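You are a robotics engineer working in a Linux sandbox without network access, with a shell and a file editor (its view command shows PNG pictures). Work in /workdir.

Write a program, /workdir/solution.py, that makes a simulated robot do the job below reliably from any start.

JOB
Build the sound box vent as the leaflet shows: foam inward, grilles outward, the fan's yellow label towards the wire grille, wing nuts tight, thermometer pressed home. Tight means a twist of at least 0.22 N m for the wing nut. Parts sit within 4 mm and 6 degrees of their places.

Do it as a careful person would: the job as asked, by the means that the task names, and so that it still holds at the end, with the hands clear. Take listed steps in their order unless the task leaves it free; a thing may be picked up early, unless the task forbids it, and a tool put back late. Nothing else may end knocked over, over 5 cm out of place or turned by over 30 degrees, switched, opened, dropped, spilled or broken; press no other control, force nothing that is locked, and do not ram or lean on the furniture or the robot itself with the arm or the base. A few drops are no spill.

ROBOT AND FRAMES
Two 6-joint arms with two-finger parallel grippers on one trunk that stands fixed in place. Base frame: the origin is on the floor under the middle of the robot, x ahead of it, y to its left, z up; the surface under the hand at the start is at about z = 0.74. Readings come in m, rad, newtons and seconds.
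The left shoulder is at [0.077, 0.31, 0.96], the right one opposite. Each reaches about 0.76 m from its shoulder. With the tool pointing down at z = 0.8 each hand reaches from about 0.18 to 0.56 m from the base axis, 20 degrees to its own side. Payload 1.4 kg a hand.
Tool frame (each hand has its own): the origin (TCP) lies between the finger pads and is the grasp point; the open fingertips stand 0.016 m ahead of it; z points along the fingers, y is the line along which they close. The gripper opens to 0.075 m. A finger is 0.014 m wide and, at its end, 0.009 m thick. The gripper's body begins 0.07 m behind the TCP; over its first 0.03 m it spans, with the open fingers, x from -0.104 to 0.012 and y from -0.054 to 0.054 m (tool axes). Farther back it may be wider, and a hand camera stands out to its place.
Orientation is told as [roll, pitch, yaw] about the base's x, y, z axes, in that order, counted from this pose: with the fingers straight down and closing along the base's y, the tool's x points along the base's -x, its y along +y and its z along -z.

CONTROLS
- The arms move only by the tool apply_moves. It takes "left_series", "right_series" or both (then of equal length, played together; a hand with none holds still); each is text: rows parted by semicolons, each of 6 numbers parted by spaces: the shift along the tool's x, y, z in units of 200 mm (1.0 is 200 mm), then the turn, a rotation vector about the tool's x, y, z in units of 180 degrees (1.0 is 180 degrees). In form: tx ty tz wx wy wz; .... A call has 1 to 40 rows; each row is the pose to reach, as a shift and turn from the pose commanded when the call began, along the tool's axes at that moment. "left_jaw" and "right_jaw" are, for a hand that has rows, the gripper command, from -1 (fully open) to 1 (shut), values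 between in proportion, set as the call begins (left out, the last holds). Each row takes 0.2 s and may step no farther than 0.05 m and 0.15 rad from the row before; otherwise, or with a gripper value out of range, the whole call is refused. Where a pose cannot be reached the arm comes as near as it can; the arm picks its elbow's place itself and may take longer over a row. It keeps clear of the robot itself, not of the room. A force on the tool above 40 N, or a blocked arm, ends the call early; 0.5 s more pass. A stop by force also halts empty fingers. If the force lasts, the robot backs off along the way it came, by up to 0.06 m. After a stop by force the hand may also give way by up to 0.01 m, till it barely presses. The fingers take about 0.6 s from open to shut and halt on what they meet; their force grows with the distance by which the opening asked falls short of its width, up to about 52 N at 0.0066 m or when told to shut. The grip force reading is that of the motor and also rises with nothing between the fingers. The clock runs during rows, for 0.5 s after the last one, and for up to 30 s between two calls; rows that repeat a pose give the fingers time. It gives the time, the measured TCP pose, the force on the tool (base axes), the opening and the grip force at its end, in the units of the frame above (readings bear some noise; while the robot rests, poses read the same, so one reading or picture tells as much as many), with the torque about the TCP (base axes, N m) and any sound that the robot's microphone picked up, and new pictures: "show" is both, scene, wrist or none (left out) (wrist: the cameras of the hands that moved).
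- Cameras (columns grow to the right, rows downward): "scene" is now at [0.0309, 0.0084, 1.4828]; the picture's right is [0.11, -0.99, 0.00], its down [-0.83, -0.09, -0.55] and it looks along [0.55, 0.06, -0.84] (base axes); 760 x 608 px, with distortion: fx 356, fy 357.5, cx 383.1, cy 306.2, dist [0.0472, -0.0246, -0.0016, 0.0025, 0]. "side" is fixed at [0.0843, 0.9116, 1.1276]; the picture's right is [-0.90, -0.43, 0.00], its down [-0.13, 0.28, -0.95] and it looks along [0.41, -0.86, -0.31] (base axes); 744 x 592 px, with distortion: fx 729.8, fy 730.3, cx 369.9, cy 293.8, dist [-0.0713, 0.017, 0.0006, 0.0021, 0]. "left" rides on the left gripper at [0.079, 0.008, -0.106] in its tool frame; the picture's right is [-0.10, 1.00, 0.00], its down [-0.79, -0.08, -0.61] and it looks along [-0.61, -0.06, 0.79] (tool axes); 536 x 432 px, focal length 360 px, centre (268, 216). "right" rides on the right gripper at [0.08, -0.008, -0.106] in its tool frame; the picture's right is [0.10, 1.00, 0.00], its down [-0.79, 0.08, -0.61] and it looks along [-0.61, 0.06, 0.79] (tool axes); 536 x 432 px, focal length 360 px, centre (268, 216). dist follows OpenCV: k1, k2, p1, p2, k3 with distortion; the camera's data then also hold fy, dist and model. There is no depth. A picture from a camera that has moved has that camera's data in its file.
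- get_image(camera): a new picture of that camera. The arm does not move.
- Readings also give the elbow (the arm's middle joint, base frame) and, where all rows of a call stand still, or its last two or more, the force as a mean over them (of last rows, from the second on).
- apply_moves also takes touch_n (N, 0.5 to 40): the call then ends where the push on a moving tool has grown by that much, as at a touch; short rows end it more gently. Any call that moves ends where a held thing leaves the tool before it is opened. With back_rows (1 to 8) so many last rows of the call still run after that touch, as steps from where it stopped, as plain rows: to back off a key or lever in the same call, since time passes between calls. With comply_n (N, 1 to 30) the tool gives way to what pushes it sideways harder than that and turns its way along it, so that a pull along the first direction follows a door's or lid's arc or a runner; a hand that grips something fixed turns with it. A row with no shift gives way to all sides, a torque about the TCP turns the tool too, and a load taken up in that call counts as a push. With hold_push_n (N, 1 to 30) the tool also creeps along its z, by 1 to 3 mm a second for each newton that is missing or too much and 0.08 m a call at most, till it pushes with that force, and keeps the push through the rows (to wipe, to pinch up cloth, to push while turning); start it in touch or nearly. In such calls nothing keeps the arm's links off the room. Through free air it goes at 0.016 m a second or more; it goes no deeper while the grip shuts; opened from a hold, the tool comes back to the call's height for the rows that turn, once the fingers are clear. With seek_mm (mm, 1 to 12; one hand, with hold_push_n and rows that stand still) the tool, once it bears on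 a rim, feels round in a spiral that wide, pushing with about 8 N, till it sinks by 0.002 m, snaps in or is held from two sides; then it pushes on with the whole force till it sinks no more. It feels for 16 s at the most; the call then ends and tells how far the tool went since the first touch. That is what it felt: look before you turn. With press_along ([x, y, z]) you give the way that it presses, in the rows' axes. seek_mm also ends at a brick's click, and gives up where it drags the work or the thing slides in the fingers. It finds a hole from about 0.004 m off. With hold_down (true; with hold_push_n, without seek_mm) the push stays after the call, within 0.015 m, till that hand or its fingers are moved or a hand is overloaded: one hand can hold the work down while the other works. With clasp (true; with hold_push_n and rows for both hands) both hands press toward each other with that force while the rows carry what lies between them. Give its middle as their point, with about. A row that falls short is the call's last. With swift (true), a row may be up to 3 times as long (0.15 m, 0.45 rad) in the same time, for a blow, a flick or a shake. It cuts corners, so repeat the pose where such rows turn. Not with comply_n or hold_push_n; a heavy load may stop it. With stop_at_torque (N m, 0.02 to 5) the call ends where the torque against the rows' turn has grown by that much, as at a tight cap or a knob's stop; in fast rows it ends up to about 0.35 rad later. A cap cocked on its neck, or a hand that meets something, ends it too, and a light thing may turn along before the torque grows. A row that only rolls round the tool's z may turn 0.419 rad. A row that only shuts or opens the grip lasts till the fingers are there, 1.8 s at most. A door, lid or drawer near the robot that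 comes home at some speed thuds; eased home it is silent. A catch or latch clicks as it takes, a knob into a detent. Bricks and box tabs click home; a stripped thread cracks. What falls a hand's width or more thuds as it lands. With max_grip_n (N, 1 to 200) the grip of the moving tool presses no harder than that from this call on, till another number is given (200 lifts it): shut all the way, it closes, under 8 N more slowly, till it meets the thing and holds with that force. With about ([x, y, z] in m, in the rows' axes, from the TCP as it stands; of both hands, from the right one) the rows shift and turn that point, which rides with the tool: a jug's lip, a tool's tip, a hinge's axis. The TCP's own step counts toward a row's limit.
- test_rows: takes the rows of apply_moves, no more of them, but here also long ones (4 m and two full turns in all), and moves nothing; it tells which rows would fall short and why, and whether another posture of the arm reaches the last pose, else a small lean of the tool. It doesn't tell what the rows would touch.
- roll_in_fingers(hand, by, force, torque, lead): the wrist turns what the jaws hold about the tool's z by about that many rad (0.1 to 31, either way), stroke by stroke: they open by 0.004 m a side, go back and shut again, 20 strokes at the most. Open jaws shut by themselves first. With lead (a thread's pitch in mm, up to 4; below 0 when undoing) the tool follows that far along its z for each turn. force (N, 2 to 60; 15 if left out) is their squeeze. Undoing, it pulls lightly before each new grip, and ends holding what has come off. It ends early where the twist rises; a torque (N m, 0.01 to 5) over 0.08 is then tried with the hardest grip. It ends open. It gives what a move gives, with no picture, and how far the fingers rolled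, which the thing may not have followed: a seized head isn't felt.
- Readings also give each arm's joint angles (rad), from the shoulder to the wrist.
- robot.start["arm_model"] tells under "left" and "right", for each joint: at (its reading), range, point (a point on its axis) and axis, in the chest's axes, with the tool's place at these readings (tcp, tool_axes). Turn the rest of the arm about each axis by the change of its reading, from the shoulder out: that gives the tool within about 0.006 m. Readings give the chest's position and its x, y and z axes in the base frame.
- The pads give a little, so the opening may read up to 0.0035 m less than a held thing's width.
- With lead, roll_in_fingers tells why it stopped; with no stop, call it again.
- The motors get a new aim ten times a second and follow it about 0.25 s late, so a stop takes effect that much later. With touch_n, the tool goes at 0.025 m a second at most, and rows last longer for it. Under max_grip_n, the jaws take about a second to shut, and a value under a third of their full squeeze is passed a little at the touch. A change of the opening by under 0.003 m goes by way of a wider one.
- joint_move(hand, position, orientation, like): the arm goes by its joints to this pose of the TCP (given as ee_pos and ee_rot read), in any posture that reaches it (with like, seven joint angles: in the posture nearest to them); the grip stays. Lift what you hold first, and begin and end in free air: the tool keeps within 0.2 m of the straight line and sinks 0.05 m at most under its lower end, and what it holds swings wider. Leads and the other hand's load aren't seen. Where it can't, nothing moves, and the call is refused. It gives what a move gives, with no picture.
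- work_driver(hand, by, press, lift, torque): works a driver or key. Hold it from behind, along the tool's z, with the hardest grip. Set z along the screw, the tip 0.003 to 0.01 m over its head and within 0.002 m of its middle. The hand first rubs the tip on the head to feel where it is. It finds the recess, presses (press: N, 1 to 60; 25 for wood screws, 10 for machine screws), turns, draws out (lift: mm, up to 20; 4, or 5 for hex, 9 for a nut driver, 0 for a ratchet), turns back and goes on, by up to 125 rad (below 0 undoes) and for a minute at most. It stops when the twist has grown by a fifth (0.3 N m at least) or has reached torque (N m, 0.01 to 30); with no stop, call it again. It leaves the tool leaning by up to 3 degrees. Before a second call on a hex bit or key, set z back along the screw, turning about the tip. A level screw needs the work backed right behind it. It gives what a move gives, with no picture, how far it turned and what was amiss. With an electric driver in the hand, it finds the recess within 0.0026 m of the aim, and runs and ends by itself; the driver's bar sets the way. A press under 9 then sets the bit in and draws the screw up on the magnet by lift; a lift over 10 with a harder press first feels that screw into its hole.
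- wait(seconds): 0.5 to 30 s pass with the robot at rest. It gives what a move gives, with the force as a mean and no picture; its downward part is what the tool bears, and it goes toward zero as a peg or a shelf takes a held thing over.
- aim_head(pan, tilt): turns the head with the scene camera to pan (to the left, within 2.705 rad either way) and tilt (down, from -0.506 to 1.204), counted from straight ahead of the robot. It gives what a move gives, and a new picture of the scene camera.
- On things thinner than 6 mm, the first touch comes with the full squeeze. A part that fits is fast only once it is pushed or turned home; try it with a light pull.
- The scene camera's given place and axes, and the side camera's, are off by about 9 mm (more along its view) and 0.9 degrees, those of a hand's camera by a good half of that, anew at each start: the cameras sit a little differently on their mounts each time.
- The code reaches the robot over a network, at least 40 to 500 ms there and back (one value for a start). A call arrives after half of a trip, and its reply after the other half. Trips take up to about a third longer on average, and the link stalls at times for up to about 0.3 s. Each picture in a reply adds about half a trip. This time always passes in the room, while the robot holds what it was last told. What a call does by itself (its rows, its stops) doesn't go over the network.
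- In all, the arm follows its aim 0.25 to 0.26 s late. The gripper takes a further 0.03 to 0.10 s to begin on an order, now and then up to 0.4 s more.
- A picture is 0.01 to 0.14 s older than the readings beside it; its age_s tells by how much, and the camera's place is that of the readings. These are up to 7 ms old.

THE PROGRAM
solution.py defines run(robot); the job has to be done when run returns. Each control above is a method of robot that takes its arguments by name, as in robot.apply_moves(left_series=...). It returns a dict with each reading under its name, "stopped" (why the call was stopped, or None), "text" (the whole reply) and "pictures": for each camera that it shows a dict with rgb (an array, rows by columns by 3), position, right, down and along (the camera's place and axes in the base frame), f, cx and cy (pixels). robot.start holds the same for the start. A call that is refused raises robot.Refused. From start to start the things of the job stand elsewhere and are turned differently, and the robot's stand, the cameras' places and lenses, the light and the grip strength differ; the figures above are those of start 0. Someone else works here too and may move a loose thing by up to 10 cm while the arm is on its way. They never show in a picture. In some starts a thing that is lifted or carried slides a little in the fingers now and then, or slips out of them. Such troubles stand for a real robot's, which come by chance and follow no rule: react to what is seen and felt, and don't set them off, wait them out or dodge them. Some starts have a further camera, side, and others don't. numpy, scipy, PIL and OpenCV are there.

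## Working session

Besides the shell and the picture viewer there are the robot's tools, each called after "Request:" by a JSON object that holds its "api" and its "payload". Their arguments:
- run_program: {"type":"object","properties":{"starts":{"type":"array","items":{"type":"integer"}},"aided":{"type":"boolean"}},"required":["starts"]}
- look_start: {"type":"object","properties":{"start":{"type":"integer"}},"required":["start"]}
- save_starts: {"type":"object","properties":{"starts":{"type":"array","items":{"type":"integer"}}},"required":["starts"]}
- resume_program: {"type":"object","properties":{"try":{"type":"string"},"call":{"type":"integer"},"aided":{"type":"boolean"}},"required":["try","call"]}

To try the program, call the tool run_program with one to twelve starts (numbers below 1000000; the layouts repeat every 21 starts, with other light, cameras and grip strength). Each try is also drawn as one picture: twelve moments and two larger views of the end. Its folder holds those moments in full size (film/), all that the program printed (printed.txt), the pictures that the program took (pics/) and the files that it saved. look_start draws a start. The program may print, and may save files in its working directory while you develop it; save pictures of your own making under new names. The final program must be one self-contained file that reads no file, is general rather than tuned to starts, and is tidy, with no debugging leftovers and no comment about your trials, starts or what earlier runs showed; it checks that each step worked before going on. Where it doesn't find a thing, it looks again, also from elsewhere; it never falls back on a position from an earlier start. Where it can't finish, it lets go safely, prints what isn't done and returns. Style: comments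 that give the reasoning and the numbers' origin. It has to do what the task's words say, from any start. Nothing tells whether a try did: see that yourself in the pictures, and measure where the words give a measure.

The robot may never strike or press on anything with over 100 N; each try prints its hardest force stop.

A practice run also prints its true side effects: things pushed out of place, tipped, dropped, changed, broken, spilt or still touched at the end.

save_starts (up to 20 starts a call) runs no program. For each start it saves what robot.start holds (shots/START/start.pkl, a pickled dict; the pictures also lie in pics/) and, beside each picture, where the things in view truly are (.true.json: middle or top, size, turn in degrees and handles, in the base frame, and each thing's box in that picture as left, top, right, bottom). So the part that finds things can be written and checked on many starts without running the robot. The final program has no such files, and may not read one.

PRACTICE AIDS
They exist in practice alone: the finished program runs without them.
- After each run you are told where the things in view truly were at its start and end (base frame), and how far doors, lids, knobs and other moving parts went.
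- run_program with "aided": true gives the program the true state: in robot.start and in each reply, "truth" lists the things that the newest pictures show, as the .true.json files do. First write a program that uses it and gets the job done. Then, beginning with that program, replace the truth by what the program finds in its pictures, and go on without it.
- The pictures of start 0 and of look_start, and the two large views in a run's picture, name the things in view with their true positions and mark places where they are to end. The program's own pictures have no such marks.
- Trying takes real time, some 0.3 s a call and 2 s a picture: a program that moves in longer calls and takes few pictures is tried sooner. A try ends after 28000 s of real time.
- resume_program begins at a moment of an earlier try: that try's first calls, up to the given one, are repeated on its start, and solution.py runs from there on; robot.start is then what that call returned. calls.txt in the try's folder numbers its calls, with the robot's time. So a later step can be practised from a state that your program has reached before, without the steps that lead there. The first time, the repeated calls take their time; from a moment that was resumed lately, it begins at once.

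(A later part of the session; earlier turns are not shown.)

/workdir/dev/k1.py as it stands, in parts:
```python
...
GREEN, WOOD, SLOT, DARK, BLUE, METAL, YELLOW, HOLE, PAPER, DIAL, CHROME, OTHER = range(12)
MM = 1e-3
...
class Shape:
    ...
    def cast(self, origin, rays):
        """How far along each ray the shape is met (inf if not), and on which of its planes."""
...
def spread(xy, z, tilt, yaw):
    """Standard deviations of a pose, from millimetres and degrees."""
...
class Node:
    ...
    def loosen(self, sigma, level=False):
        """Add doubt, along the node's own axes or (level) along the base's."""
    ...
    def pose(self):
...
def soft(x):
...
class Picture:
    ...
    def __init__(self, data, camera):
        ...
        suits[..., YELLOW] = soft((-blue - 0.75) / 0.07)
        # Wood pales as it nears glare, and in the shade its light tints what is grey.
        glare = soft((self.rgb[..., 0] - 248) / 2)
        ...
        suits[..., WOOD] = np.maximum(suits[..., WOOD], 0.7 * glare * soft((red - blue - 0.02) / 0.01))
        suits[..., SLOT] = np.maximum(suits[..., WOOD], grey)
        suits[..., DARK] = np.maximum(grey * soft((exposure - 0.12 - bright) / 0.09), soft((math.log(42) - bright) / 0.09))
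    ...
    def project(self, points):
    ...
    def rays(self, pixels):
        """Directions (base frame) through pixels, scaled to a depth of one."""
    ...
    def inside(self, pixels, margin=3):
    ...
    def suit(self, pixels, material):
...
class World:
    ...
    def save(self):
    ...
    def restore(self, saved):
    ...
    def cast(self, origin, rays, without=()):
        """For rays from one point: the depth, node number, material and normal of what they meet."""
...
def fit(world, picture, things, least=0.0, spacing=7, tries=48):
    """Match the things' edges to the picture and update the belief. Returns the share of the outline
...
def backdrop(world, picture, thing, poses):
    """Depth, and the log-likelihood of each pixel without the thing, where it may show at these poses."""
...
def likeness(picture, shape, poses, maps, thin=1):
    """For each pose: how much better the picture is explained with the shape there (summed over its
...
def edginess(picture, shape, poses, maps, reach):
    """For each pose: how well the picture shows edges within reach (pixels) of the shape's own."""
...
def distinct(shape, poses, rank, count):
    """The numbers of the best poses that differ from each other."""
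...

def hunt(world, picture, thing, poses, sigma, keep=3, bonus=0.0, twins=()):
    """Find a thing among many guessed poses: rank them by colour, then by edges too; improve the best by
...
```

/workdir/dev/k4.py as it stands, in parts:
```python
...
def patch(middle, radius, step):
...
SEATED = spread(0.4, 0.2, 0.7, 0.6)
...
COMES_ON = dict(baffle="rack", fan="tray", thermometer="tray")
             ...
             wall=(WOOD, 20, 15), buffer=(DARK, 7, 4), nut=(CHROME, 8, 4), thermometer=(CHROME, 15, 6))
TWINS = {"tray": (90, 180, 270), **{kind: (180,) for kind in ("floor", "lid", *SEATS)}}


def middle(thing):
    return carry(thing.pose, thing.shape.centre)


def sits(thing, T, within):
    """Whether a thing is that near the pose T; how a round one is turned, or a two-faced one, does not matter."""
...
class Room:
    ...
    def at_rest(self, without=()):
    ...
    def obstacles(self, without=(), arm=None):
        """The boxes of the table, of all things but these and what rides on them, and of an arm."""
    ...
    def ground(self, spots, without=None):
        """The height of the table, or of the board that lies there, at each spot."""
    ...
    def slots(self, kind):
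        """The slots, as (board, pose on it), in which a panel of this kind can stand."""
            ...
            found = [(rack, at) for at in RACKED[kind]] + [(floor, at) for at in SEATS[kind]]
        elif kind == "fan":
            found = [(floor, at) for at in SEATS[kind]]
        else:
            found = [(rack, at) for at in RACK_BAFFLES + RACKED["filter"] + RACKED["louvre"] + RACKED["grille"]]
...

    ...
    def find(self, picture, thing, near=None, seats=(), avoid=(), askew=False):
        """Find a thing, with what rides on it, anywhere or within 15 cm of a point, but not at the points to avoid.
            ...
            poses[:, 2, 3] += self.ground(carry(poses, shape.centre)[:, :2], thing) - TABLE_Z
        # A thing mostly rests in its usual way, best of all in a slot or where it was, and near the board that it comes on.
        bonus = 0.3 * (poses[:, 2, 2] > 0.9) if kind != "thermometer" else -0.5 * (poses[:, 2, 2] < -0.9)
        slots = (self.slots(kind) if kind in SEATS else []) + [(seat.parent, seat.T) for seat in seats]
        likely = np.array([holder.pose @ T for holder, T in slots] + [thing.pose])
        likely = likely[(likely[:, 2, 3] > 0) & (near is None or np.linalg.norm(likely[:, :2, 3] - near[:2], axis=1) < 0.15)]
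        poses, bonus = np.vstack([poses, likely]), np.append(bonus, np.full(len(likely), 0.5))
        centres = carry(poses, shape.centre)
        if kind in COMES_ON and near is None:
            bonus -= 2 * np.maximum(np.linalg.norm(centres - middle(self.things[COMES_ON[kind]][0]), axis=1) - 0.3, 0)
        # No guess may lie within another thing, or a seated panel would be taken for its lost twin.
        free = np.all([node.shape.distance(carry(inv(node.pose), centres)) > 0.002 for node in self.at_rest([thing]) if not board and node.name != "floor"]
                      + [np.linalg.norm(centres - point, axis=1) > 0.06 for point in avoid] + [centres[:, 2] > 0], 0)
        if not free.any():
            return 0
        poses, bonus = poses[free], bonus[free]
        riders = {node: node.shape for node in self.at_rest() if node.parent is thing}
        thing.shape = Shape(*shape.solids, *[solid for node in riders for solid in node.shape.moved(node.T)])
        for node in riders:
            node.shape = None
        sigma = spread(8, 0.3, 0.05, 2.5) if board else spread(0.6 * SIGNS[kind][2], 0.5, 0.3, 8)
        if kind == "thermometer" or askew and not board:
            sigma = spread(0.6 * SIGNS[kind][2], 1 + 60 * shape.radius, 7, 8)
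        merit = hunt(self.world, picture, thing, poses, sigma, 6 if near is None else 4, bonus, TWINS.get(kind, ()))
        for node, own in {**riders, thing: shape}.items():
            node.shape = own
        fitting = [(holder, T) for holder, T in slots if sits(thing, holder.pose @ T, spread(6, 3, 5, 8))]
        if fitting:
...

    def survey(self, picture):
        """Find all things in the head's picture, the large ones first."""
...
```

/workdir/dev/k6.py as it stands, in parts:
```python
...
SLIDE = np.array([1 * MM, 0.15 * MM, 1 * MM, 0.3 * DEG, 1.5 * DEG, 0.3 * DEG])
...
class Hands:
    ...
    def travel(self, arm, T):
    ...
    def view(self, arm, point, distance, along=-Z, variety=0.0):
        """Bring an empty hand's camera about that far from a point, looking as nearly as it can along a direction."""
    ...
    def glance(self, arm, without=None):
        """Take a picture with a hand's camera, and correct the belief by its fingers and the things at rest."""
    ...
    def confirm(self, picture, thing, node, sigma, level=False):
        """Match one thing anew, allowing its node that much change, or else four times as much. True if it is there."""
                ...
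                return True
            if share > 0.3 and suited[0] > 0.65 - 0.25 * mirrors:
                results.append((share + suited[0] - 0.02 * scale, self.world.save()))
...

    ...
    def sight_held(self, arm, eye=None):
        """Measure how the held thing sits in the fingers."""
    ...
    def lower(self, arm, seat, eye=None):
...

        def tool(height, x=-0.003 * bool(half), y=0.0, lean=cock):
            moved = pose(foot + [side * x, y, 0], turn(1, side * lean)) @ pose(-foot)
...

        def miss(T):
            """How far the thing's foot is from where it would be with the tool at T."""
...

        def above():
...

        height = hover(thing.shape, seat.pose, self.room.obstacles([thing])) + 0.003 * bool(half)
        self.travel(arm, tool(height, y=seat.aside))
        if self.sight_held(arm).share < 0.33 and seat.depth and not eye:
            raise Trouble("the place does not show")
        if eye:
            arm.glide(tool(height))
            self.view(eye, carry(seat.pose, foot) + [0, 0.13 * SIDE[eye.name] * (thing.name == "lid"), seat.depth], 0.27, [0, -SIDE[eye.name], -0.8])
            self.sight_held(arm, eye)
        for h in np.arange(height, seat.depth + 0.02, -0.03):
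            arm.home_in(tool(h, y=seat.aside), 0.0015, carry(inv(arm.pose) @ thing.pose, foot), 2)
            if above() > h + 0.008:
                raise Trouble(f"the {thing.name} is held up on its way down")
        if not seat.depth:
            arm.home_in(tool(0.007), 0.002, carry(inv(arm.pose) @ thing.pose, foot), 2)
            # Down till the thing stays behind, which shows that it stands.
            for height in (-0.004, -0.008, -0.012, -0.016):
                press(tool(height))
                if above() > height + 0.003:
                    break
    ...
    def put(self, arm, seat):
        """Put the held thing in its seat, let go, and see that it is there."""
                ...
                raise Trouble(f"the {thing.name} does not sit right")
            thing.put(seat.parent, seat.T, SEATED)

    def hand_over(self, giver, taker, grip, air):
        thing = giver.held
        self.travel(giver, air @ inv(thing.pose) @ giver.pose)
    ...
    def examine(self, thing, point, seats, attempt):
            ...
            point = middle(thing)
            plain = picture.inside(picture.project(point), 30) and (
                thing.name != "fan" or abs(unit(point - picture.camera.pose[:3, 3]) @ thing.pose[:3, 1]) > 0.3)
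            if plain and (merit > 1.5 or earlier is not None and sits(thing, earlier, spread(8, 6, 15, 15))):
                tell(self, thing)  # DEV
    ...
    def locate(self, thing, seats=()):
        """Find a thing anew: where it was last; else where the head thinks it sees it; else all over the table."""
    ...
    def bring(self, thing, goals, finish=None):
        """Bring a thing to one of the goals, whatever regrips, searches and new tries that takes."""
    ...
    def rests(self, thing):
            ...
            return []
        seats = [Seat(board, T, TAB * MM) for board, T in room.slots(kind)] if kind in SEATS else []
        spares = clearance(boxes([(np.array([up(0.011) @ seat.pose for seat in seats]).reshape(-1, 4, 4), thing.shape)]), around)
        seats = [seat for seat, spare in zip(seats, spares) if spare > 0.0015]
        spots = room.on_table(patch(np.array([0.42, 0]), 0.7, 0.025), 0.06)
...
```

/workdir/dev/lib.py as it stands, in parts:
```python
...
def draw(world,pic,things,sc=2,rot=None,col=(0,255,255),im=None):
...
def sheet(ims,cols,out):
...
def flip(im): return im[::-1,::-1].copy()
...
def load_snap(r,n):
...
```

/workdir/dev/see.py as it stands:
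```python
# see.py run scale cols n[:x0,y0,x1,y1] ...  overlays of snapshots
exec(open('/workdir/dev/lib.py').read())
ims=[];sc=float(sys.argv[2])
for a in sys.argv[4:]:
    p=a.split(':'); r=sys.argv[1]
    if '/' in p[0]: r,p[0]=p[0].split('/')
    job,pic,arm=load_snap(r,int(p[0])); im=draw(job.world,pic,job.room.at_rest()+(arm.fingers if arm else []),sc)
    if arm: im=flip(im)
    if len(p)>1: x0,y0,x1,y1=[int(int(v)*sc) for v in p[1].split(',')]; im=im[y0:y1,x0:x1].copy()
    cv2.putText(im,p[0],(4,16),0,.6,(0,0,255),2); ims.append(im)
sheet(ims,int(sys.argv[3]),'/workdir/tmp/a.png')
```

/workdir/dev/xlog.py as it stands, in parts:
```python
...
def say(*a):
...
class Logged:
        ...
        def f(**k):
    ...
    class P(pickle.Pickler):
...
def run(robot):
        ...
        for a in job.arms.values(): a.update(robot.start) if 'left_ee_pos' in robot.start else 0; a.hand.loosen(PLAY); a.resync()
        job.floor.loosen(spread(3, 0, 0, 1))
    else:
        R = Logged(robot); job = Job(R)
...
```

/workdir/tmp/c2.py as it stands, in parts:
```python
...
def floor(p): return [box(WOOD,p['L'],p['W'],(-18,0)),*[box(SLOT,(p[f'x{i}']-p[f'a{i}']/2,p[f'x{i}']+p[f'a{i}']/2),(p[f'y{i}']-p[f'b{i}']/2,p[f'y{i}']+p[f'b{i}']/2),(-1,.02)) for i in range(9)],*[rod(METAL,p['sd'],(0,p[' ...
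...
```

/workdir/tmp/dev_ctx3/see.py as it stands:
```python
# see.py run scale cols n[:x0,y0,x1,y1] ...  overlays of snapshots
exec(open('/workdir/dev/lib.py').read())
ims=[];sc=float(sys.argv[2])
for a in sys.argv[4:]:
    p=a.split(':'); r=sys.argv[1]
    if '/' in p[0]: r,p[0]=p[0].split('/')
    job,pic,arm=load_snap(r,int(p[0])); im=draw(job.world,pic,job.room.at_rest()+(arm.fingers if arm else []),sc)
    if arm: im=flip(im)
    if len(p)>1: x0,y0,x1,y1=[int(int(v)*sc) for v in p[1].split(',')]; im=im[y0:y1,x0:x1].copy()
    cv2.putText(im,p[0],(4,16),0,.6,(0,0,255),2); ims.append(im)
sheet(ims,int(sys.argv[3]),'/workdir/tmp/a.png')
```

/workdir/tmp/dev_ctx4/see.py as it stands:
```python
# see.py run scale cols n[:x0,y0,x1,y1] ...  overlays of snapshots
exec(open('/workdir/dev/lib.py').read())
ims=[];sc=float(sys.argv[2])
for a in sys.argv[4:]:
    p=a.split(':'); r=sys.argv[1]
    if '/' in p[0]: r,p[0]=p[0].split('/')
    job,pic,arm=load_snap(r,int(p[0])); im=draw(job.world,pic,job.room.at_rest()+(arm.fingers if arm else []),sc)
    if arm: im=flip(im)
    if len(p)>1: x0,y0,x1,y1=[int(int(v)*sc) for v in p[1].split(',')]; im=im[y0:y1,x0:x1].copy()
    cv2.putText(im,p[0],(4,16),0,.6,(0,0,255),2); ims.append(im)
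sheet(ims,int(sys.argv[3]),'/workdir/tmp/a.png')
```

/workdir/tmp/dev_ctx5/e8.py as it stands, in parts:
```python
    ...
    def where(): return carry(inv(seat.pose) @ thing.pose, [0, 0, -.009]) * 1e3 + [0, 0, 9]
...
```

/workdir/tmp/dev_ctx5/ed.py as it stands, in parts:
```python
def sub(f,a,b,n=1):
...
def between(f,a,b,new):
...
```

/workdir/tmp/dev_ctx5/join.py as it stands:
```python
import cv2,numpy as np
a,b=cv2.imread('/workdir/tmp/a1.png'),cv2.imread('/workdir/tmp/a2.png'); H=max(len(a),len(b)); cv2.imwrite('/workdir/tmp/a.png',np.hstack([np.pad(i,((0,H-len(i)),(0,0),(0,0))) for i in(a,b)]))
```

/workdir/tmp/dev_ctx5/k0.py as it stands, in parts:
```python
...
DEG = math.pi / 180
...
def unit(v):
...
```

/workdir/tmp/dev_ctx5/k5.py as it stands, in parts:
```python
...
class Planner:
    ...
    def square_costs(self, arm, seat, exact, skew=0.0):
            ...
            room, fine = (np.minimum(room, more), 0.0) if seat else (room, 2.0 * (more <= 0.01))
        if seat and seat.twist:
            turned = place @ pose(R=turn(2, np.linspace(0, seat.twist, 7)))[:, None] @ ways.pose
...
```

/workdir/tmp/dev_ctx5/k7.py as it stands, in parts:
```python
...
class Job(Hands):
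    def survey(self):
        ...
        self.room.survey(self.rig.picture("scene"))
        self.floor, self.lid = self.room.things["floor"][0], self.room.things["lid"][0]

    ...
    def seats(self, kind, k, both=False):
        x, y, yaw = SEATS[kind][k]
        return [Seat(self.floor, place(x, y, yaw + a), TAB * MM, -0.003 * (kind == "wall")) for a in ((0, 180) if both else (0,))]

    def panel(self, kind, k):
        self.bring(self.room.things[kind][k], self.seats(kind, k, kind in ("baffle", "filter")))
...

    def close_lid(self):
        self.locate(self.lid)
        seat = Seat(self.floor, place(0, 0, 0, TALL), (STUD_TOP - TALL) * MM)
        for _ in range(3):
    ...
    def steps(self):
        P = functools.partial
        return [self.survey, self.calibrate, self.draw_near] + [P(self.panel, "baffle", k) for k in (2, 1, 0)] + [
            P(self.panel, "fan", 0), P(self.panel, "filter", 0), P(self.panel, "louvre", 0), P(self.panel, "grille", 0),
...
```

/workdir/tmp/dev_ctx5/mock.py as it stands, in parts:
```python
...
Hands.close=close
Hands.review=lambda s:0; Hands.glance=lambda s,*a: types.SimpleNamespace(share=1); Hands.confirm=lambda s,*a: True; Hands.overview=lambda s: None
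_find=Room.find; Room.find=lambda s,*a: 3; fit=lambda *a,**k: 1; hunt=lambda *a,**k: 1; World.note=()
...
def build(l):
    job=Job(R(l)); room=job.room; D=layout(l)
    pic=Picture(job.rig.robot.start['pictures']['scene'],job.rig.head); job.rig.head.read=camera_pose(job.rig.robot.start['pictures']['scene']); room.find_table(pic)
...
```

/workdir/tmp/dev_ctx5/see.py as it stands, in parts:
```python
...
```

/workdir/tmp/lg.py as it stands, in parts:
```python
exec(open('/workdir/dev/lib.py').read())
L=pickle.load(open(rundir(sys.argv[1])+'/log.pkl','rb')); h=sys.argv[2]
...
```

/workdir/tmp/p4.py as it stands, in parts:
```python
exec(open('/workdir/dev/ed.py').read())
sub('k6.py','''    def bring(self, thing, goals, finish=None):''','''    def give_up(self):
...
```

```bash
cd /workdir; export OMP_NUM_THREADS=1 OPENBLAS_NUM_THREADS=1; cat > tmp/p5.py <<'EOF'
exec(open('/workdir/dev/ed.py').read())
between('k1.py','''        # Wood pales as it nears glare''','''        suits[..., SLOT]''','''        # Wood pales as it nears glare; in the shade its light tints what is grey, so some tints suit both.
        glare = soft((self.rgb[..., 0] - 248) / 2)
        wood, suits[..., WOOD] = (soft((red - blue - limit + 0.1 * glare) / 0.028) * soft((red + 0.03) / 0.025) * (1 - suits[..., YELLOW])
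                                  for limit in (np.interp(bright, np.log([70, 150]), [0.29, 0.2]), np.interp(bright, np.log([45, 70]), [0.26, 0.18])))
        grey = np.clip(1 - suits[..., [GREEN, BLUE, YELLOW]].sum(2) - wood, 0, 1)
        suits[..., WOOD] = np.maximum(suits[..., WOOD], 0.7 * glare * soft((red - blue - 0.02) / 0.01))
''')
sub('k6.py','''            if share > 0.3 and suited[0] > 0.65 - 0.25 * mirrors:''','''            if share > 0.3 and suited[0] > 0.65 - 0.25 * (mirrors or share > 0.55):''')
EOF
python tmp/p5.py; cat > tmp/d5.py <<'EOF'
exec(open('/workdir/dev/lib.py').read())
job,pic,arm=load_snap('022_start98',301); job.rig.robot=None; job.confirm(pic,arm.held,arm.grasp,SLIDE)
j0,_,_=load_snap('022_start87',180); job,pic,arm=load_snap('022_start87',182); th=job.room.things['louvre'][0]; t0=j0.room.things['louvre'][0]
th.put(job.floor,t0.T,SEATED); print(t0.T[:3,3]*1e3); ims=[flip(draw(job.world,pic,job.room.at_rest(),1.5))]
job.confirm(pic,th,th,spread(2,1,1,1)); ims.append(flip(draw(job.world,pic,job.room.at_rest(),1.5)))
job.room.find(pic,th,middle(th)); ims.append(flip(draw(job.world,pic,job.room.at_rest(),1.5)))
sheet(ims,3,'tmp/a.png')
EOF
python tmp/d5.py
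```

```text
   confirm wall 1 0.80 19726.86 0.60 [0.0 -0.3 -0.0] [-0.2 0.0 0.0]
   confirm wall 4 0.79 19704.74 0.60 [0.0 -0.6 -0.0] [-0.4 0.0 0.0]
[ 0.1  55.88 -0.55]
   confirm louvre 1 0.78 10904.00 0.93 [6.6 2.1 -1.6] [1.2 -0.1 -0.1]
   find louvre False 1.72 (0.61 10510.27 11312.25) (2.22 1.68 1.52 1.20 0.70) 9493 [424.4 90.6 795.9] [-0.0 -0.0 1.0] -91.03
```

View /workdir/tmp/a.png

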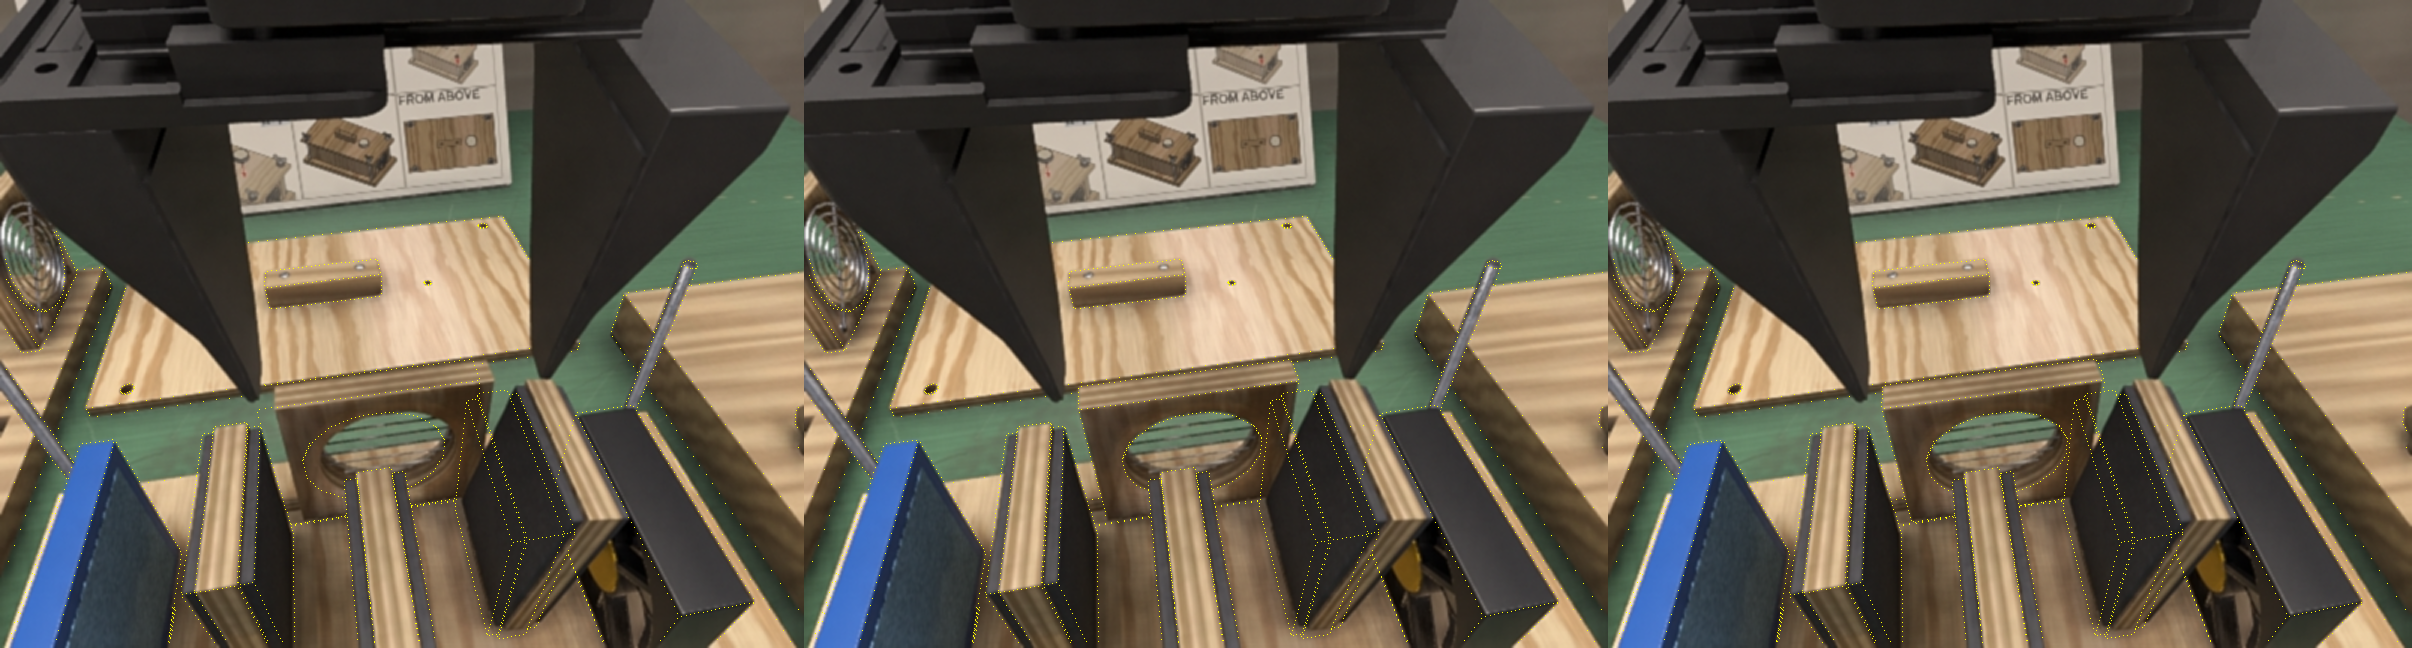

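```bash
cd /workdir; export OMP_NUM_THREADS=1 OPENBLAS_NUM_THREADS=1; grep -E "find fan" runs/022_start87/out.txt runs/022_start98/out.txt| cut -c1-190; sed -n '/== step 6/,/== step 7/p' runs/022_start87/out.txt | grep -E "@|truth|confirm"; sed -n '/== step 6/,/== step 7/p' runs/022_start98/out.txt | grep -E "@|truth"| tr '\n' ' '
```

```text
runs/022_start87/out.txt:   find fan False 2.36 (0.74 1131.92 1042.28) (2.64 2.43 0.66 0.09 2.66 0.47 2.56) 12098 [457.5 -198.0 816.4] [0.0 0.0 1.0] 102.03
runs/022_start87/out.txt:   find fan False 3.09 (0.87 22018.32 14562.99) (3.58 3.41 1.01 1.37 3.59) 8137 [456.3 -200.6 816.7] [-0.0 -0.0 1.0] -76.84
runs/022_start98/out.txt:   find fan False 2.96 (0.87 1193.95 789.47) (3.26 3.14 -0.31 3.07 -0.39 1.51 3.13) 8858 [491.0 -435.7 816.8] [0.0 -0.0 1.0] -47.15
runs/022_start98/out.txt:   find fan False 3.26 (0.85 22284.66 12313.56) (3.56 3.76 0.97 1.44 3.76) 6841 [489.5 -432.5 816.9] [-0.0 -0.0 1.0] 132.81
      @98
   truth fan [439.0 -204.0 818.0] -77.00 0 belief off [17.3 3.4 -1.3]
      @100
   confirm fan 1 0.83 12456.68 0.92 [-0.1 -0.6 0.0] [-0.1 -0.2 -0.1]
      @109
   confirm fan 1 0.77 19340.55 0.92 [0.9 0.2 0.7] [0.1 -0.6 0.2]
      @119
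   confirm fan 1 0.84 12598.70 0.91 [0.1 0.2 -2.9] [0.1 -0.3 -0.0]
   truth fan [350.0 -4.0 786.0] 179.00 0 belief off [16.5 4.6 -0.9]
      @98    truth fan [493.0 -426.0 818.0] -47.00 0 belief off [-3.5 -6.5 -1.1]       @100       @109       @120    truth fan [353.0 -188.0 786.0] -1.00 0 belief off [-4.5 -5.1 -0.8] 
```

```bash
cd /workdir; export OMP_NUM_THREADS=1 OPENBLAS_NUM_THREADS=1; python dev/see.py 022_start87 1.0 3 98 100 022_start98/98
```

```text
(no output)
```

View /workdir/tmp/a.png

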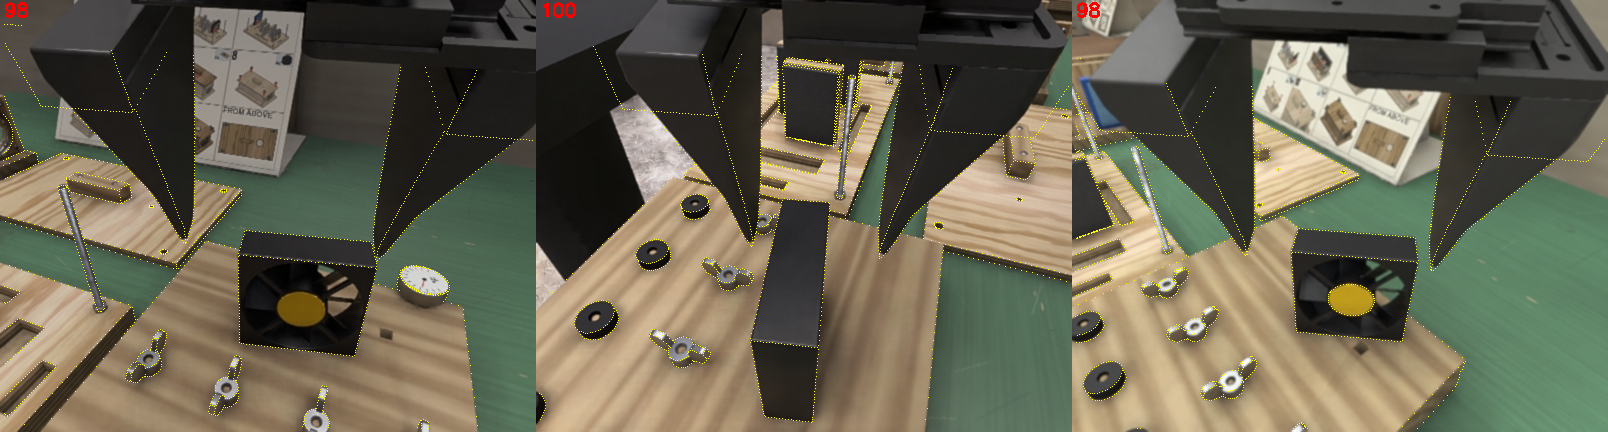

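```bash
cd /workdir; export OMP_NUM_THREADS=1 OPENBLAS_NUM_THREADS=1; cat > tmp/p6.py <<'EOF'
exec(open('/workdir/dev/ed.py').read())
between('k1.py','def hunt(',None,'''def hunt(world, picture, thing, poses, sigma, keep=3, prior=lambda T: np.zeros(len(T)), twins=()):
    """Find a thing among many guessed poses: rank them by colour, then by edges too; improve the best by
    trial; match the best of those exactly, and last the poses that look nearly the same (twins: groups of
    turns in its own axes). The belief is updated with the best match, whose merit is returned."""
    shape, maps = thing.shape, backdrop(world, picture, thing, poses)
    gain, size, _ = likeness(picture, shape, poses, maps, 4)
    fullest = max(size[gain.argmax()], 30)
    blur = sigma[0] * picture.f[0] / np.linalg.norm(poses[gain.argmax(), :3, 3] - picture.camera.pose[:3, 3])
    poses = poses[np.argsort(-gain - prior(poses) * fullest)[:5000]]

    def worth(T, scale):
        gain, size, _ = likeness(picture, shape, T, maps, 2)
        return gain + 4 * size * edginess(picture, shape, T, maps, int(np.clip(scale * blur, 1, 9)) | 1)

    poses = poses[distinct(shape, poses, worth(poses, 1) + prior(poses) * fullest, 8 * keep)]
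    for scale in (1, 0.7, 0.4, 0.25):
        steps = world.random.normal(size=(len(poses), 30, 6)) * sigma * np.linspace(0, scale, 30)[:, None]
        middles = pose(carry(poses, shape.centre))[:, None]
        near = middles @ nudge(steps.reshape(-1, 6)).reshape(-1, 30, 4, 4) @ inv(middles) @ poses[:, None]
        rank = worth(near.reshape(-1, 4, 4), scale).reshape(-1, 30)
        poses = near[range(len(poses)), rank.argmax(1)]
    start, results = world.save(), []

    def match(T):
        thing.put(None, T, 0.7 * sigma, level=True)
        share = fit(world, picture, [thing], tries=12)
        colour, seen, _ = likeness(picture, shape, thing.pose[None], maps)
        merit = (colour[0] + 4 * (share - 0.25) * seen[0]) / (seen[0] + 0.3 * fullest)
        results.append((merit + prior(thing.pose[None])[0], merit, thing.pose, world.save(), (share, colour[0], seen[0])))
        world.restore(start)

    for k in distinct(shape, poses, rank.max(1) + prior(poses) * fullest, keep):
        match(poses[k])
    for turns in twins:
        for T in max(results, key=lambda result: result[0])[2] @ turns:
            match(T)
    best = max(results, key=lambda result: result[0])
    world.restore(best[3])
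    world.note = best[4], [round(r[0], 2) for r in results]  # DEV
    return best[1]
''')
between('k4.py','TWINS = {','def middle','''

def about(point, axis, degrees):
    return pose(point) @ pose(R=turn(axis, np.array(degrees) * DEG)) @ pose(-point)


def twins(kind):
    """The turns that leave a thing looking nearly as it did: in a panel's plane, and end for end."""
    centre = SHAPES[kind].centre
    found = [about(centre, 2, (90, 180, 270) if kind == "tray" else (180,))] * (kind in ("tray", "floor", "lid", *SEATS))
    if kind in SEATS and kind != "fan":
        found.insert(0, about(np.array([0, 0, TALL * MM / 2]), 1, (180,) if kind in ("baffle", "wall") else (90, 180, 270)))
    return found


''')
between('k4.py','''        # A thing mostly rests in its usual way''','''        # No guess may lie''','''        slots = (self.slots(kind) if kind in SEATS else []) + [(seat.parent, seat.T) for seat in seats]
        likely = np.array([holder.pose @ T for holder, T in slots] + [thing.pose])
        likely = likely[(likely[:, 2, 3] > 0) & (near is None or np.linalg.norm(likely[:, :2, 3] - near[:2], axis=1) < 0.15)]
        poses = np.vstack([poses, likely])
        centres = carry(poses, shape.centre)

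        def prior(T):
            """A thing mostly rests in its usual way, best of all in a slot or where it was, and near the board that it comes on."""
            at, upright = carry(T, shape.centre), T[:, 2, 2]
            known = (np.linalg.norm(at[:, None] - carry(likely, shape.centre), axis=2) < 0.016) & (
                np.abs(np.abs(T[:, None, 2, :3]) - np.abs(likely[:, 2, :3])).max(2) < 0.3) & (upright[:, None] * likely[:, 2, 2] > -0.5)
            sunk = carry(T, shape.corners)[..., 2].min(1) < self.ground(at[:, :2], thing) - 0.006
            bonus = np.where(known.any(1), 0.5, 0.3 * (upright > 0.9) * (kind != "thermometer") - 0.5 * (upright < -0.9) - 0.5 * sunk * (kind in SEATS))
            if kind in COMES_ON and near is None:
                bonus -= 2 * np.maximum(np.linalg.norm(at - middle(self.things[COMES_ON[kind]][0]), axis=1) - 0.3, 0)
            return bonus

''')
sub('k4.py','''        poses, bonus = poses[free], bonus[free]
''','')
sub('k4.py','''hunt(world''','''hunt(world''') if 0 else 0
sub('k4.py','''merit = hunt(self.world, picture, thing, poses, sigma, 6 if near is None else 4, bonus, TWINS.get(kind, ()))''','''merit = hunt(self.world, picture, thing, poses[free], sigma, 6 if near is None else 4, prior, twins(kind))''')
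sub('k4.py','''        fitting = [(holder''','''        if kind == "fan":
            self.read_label(picture, thing)
        fitting = [(holder''')
sub('k4.py','''    def survey(self, picture):''','''    def read_label(self, picture, fan):
        """Turn the fan's pose round if the colour of its hub says so. False if the hub does not show well."""
        eye = picture.camera.pose[:3, 3]
        facing = unit(eye - middle(fan)) @ fan.pose[:3, 1]
        hub = fan.shape.centre + np.insert(patch(np.zeros(2), 0.009, 0.003), 1, math.copysign(0.0125, facing), axis=1)
        pixels = picture.project(carry(fan.pose, hub))
        shows = picture.inside(pixels) & (self.world.cast(eye, picture.rays(pixels))[1] == self.world.nodes.index(fan))
        if abs(facing) < 0.3 or shows.mean() < 0.7:
            return False
        if (picture.suit(pixels[shows], YELLOW).mean() > 0.3) != (facing > 0):
            fan.put(fan.parent, fan.T @ place(0, 0, 180), spread(2, 0.5, 0.5, 2), True)
        return True

    def survey(self, picture):''')
sub('k6.py','''            plain = picture.inside(picture.project(point), 30) and (
                thing.name != "fan" or abs(unit(point - picture.camera.pose[:3, 3]) @ thing.pose[:3, 1]) > 0.3)
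''','''            plain = picture.inside(picture.project(point), 30) and (thing.name != "fan" or self.room.read_label(picture, thing))
''')
# lowering
between('k6.py','''        def tool(height, x=-0.003''','''        def miss(T)''','''        def tool(height, x=-0.003 * bool(half), y=0.0, lean=1):
            """The tool's pose for the foot at that height. Beside neighbours the top also leans 3 degrees away from them."""
            R = turn(1, side * lean * cock) @ turn(0, -np.sign(seat.aside) * lean * 3 * DEG)
            return up(height) @ seat.pose @ pose(foot + [side * x, y, 0], R) @ pose(-foot) @ inv(thing.pose) @ arm.pose

''')
between('k6.py','''        height = hover(thing.shape, seat.pose, self.room.obstacles([thing])) + 0.003''','''        if not seat.depth:''','''        height = hover(thing.shape, seat.pose, self.room.obstacles([thing]))
        way = [(h, seat.aside) for h in np.arange(height, seat.depth + 0.02, -0.03)]
        if thing.name == "wall" and seat.aside:
            # The studs stand 8 mm outside a wall and the lower panels 1.6 mm inside: it passes the studs' tops first.
            way = [(height, 0.002), (0.104, 0.002)] + [(h, seat.aside) for h in (0.104, 0.07, 0.035)]
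        self.travel(arm, tool(height, y=way[0][1] if way else 0, lean=0))
        if self.sight_held(arm).share < 0.33 and seat.depth and not eye:
            raise Trouble("the place does not show")
        if eye:
            arm.glide(tool(height))
            self.view(eye, carry(seat.pose, foot) + [0, 0.13 * SIDE[eye.name] * (thing.name == "lid"), seat.depth], 0.27, [0, -SIDE[eye.name], -0.8])
            self.sight_held(arm, eye)
        for h, aside in way:
            arm.home_in(tool(h, y=aside, lean=0), 0.002, carry(inv(arm.pose) @ thing.pose, foot), 1)
            if above() > h + 0.008:
                raise Trouble(f"the {thing.name} is held up on its way down")
            arm.home_in(tool(h, y=aside, lean=0), 0.003, carry(inv(arm.pose) @ thing.pose, foot), 1)
''')
sub('k6.py','''            thing.put(seat.parent, seat.T, SEATED)

    def hand_over''','''            thing.put(seat.parent, seat.T, SEATED)
        thing.sure = True

    def hand_over''')
sub('k6.py','''        seats = [Seat(board, T, TAB * MM) for board, T in room.slots(kind)] if kind in SEATS else []
''','''        # The walls' slots run close by the baffles, so a panel comes down outside of them.
        seats = [Seat(board, T, TAB * MM, 0.007 * np.sign(T[1, 3] * T[1, 1]) * (board.name == "floor" and abs(T[1, 3]) > 0.05))
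                 for board, T in (room.slots(kind) if kind in SEATS else [])]
''')
sub('k6.py','''[seat for seat, spare in zip(seats, spares) if spare > 0.0015]''','''[seat for seat, spare in zip(seats, spares) if spare > 0.004]''')
sub('k7.py','-0.003 * (kind == "wall")','-0.0065 * (kind == "wall")')
sub('k5.py','''        if seat and seat.twist:''','''        if seat and seat.depth:
            # A leaning hand aims less well, and its camera sees less of the place.
            fine += 25 * (1 + tools[:, 2, 2]) ** 2
        if seat and seat.twist:''')
between('k7.py','''    def panel(self, kind, k):''','''    def close_lid''','''    def panel(self, thing, seats):
        self.bring(thing, seats)
        self.seated[thing] = seats

    def inner(self, kind, k):
        self.panel(self.room.things[kind][k], self.seats(kind, k, kind in ("baffle", "filter")))

    def inspect(self):
        """A panel that was nudged may stay leaning in its slot, by 12 degrees. Look at each, and seat such a one anew."""
        waiting = list(self.seated)
        for look in range(6):
            if not waiting:
                return
            point = np.mean([middle(thing) for thing in waiting[:None if look < 2 else 1]], 0)
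            arm = self.arms["left" if (point[1] > 0) == (look % 2 == 0) else "right"]
            self.view(arm, point, 0.3, variety=0.1 * look)
            picture = self.glance(arm)
            for thing in list(waiting):
                saved, seat, shares = self.world.save(), thing.pose, []
                for sigma in (SEATED, spread(1, 2, 7, 2)):
                    self.world.restore(saved)
                    thing.loosen(sigma)
                    shares.append(fit(self.world, picture, [thing], tries=100))
                say("   inspect", thing.name, shares, gap(seat, thing.pose)[:3] * 1e3, gap(seat, thing.pose)[3:] / DEG)
                if shares[1] > max(shares[0] + 0.15, 0.45) and not sits(thing, seat, spread(3.5, 3, 4.5, 5)):
                    self.bring(thing, self.seated[thing])
                    break
                self.world.restore(saved)
                if shares[0] > 0.4:
                    waiting.remove(thing)

    def wall(self, k):
        self.inspect()
        near = min(self.seats("wall", 0) + self.seats("wall", 1), key=lambda seat: seat.pose[0, 3] * (1 - 2 * k))
        self.panel(self.room.things["wall"][k], [near])

''')
sub('k7.py','''        self.locate(self.lid)
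''','''        self.inspect()
        self.locate(self.lid)
''')
sub('k7.py','''        self.floor, self.lid = self.room.things["floor"][0], self.room.things["lid"][0]''','''        self.floor, self.lid, self.seated = self.room.things["floor"][0], self.room.things["lid"][0], {}''')
s=open('/workdir/dev/k7.py').read().replace('P(self.panel,','P(self.inner,'); open('/workdir/dev/k7.py','w').write(s)
sub('mock.py','''    job=Job(R(l)); room=job.room;''','''    job=Job(R(l)); job.seated={}; room=job.room;''')
sub('mock.py','''Hands.review=lambda s:0;''','''Hands.review=Job.inspect=lambda s:0;''')
sub('xlog.py','''        job.floor.loosen(spread(3, 0, 0, 1))''','''        job.floor.loosen(spread(3, 0, 0, 1))
        if not hasattr(job, 'seated'): job.seated = {t: [Seat(job.floor, t.T, TAB * MM)] for t in job.room.at_rest() if t.parent is job.floor and t.name in SEATS}''')
EOF
python tmp/p6.py; cat > tmp/d6.py <<'EOF'
exec(open('/workdir/dev/lib.py').read())
for r,n in(('022_start87',98),('022_start98',98)):
    job,pic,arm=load_snap(r,n); th=job.room.things['fan'][0]; job.room.find(pic,th,middle(th))
j0,_,_=load_snap('022_start87',180); job,pic,arm=load_snap('022_start87',182); th=job.room.things['louvre'][0]; t0=j0.room.things['louvre'][0]
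th.put(job.floor,t0.T,SEATED); job.room.find(pic,th,middle(th))
for r,n in(('022_start87',182),('022_start87',220),('022_start87',100),('021_start85',64),('021_start85',106)):
    job,pic,arm=load_snap(r,n); th=job.lid; job.room.find(pic,th,middle(th))
for n in (182,180,220,249,292):
  job,pic,arm=load_snap('022_start87',n); self=job; print(n)
  for thing in [t for t in job.room.at_rest() if t.parent is job.floor]:
    saved, seat, shares = self.world.save(), thing.pose, []
    for sigma in (SEATED, spread(1, 2, 7, 2)):
        self.world.restore(saved); thing.loosen(sigma); shares.append(fit(self.world, pic, [thing], tries=100))
    say("   inspect", thing.name, shares, gap(seat, thing.pose)[:3] * 1e3, gap(seat, thing.pose)[3:] / DEG) if shares[1] else 0; self.world.restore(saved)
EOF
python tmp/d6.py
```

```text
   find fan False 3.33 (0.95 21066.33 14591.16) (3.72 3.83 1.46 0.85 3.75) 7705 [456.1 -200.7 816.9] [-0.0 -0.0 1.0] 103.12
   find fan False 3.33 (0.87 22180.60 12306.32) (3.83 3.56 0.74 0.90 3.81) 6769 [489.4 -432.5 816.9] [-0.0 -0.0 1.0] 132.80
   find louvre False 1.37 (0.51 9762.83 13063.42) (1.87 1.66 1.55 0.96 1.32 0.78 1.20 0.57) 10813 [415.7 95.2 805.5] [0.0 0.0 1.0] -86.15
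   find lid False 3.44 (0.86 55342.30 23854.96) (3.94 3.84 2.35 2.41 3.83) 9313 [606.8 103.4 754.2] [-0.0 0.0 1.0] -90.33
   find lid False 3.60 (0.87 29478.31 12663.58) (4.10 4.07 1.86 2.33 4.08) 8305 [607.2 103.8 754.0] [-0.0 -0.0 1.0] -90.13
   find lid False 3.08 (0.82 38733.50 16878.42) (3.58 3.49 1.85 1.56 3.49) 5713 [607.1 103.4 754.3] [0.0 -0.0 1.0] -90.12
   find lid False 3.24 (0.81 37275.88 16420.35) (3.74 3.63 2.84 2.78 3.65) 6529 [640.4 43.7 754.4] [-0.0 -0.0 1.0] -91.03
   find lid False 3.00 (0.82 17635.30 7673.82) (3.50 3.44 2.46 1.96 3.39) 7345 [639.4 41.6 754.4] [-0.0 -0.0 1.0] -90.95
182
   inspect filter (0.49 0.49) [0.0 0.5 -0.3] [0.3 -0.2 0.0]
   inspect fan (0.65 0.76) [-0.2 -0.3 -2.4] [-1.7 -0.5 -0.2]
   inspect baffle (0.61 0.68) [-0.4 -0.8 -2.5] [-0.2 -0.7 0.0]
   inspect baffle (0.88 0.88) [0.0 0.1 -0.5] [0.1 -0.5 0.4]
   inspect baffle (0.0453 0.60) [-1.2 1.7 2.1] [-12.8 -0.9 0.3]
180
   inspect filter (0.67 0.68) [0.2 0.1 -0.7] [-0.1 -0.3 -0.5]
   inspect louvre (0.60 0.65) [-0.4 -0.3 -0.3] [-0.2 4.2 0.2]
   inspect baffle (0.44 0.48) [0.0 0.2 0.9] [-0.6 -0.7 0.5]
   inspect baffle (0.59 0.64) [0.7 -0.5 -1.9] [0.3 0.1 0.3]
   inspect baffle (0.22 0.26) [-0.6 -0.0 -2.1] [1.0 -1.4 -0.2]
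220
   inspect filter (0.51 0.47) [-0.0 0.2 -1.7] [0.5 0.3 -0.1]
   inspect louvre (0.63 0.64) [0.3 -0.3 -0.5] [-0.2 0.1 -0.3]
   inspect baffle (0.52 0.63) [-1.7 1.2 -2.7] [-0.4 -0.4 -0.0]
   inspect baffle (0.72 0.72) [0.2 0.4 -0.3] [-0.9 -0.8 0.3]
249
   inspect grille (0.49 0.48) [-0.6 -0.2 -0.3] [-0.1 0.1 0.0]
   inspect fan (0.38 0.44) [-0.5 -1.1 -0.9] [-1.5 -0.3 -0.5]
   inspect baffle (0.04158 0.58) [-2.2 0.3 2.8] [-10.0 -1.3 0.3]
292
   inspect filter (0.71 0.71) [0.1 0.2 -0.1] [0.2 0.1 0.2]
   inspect grille (0.82 0.67) [0.1 -0.3 -0.4] [1.1 -1.2 -0.3]
   inspect wall (0.79 0.83) [-0.2 -0.1 -0.8] [-0.0 2.2 -0.1]
   inspect fan (0.58 0.61) [-0.3 -0.1 -0.4] [0.1 0.8 -0.3]
   inspect baffle (0.56 0.62) [0.2 0.2 -1.0] [-0.2 -0.5 -0.6]
   inspect baffle (0.54 0.57) [0.1 -0.1 0.4] [-0.6 0.1 1.7]
   inspect baffle (0.40 0.65) [0.7 1.6 3.6] [-5.4 0.1 -0.8]
```

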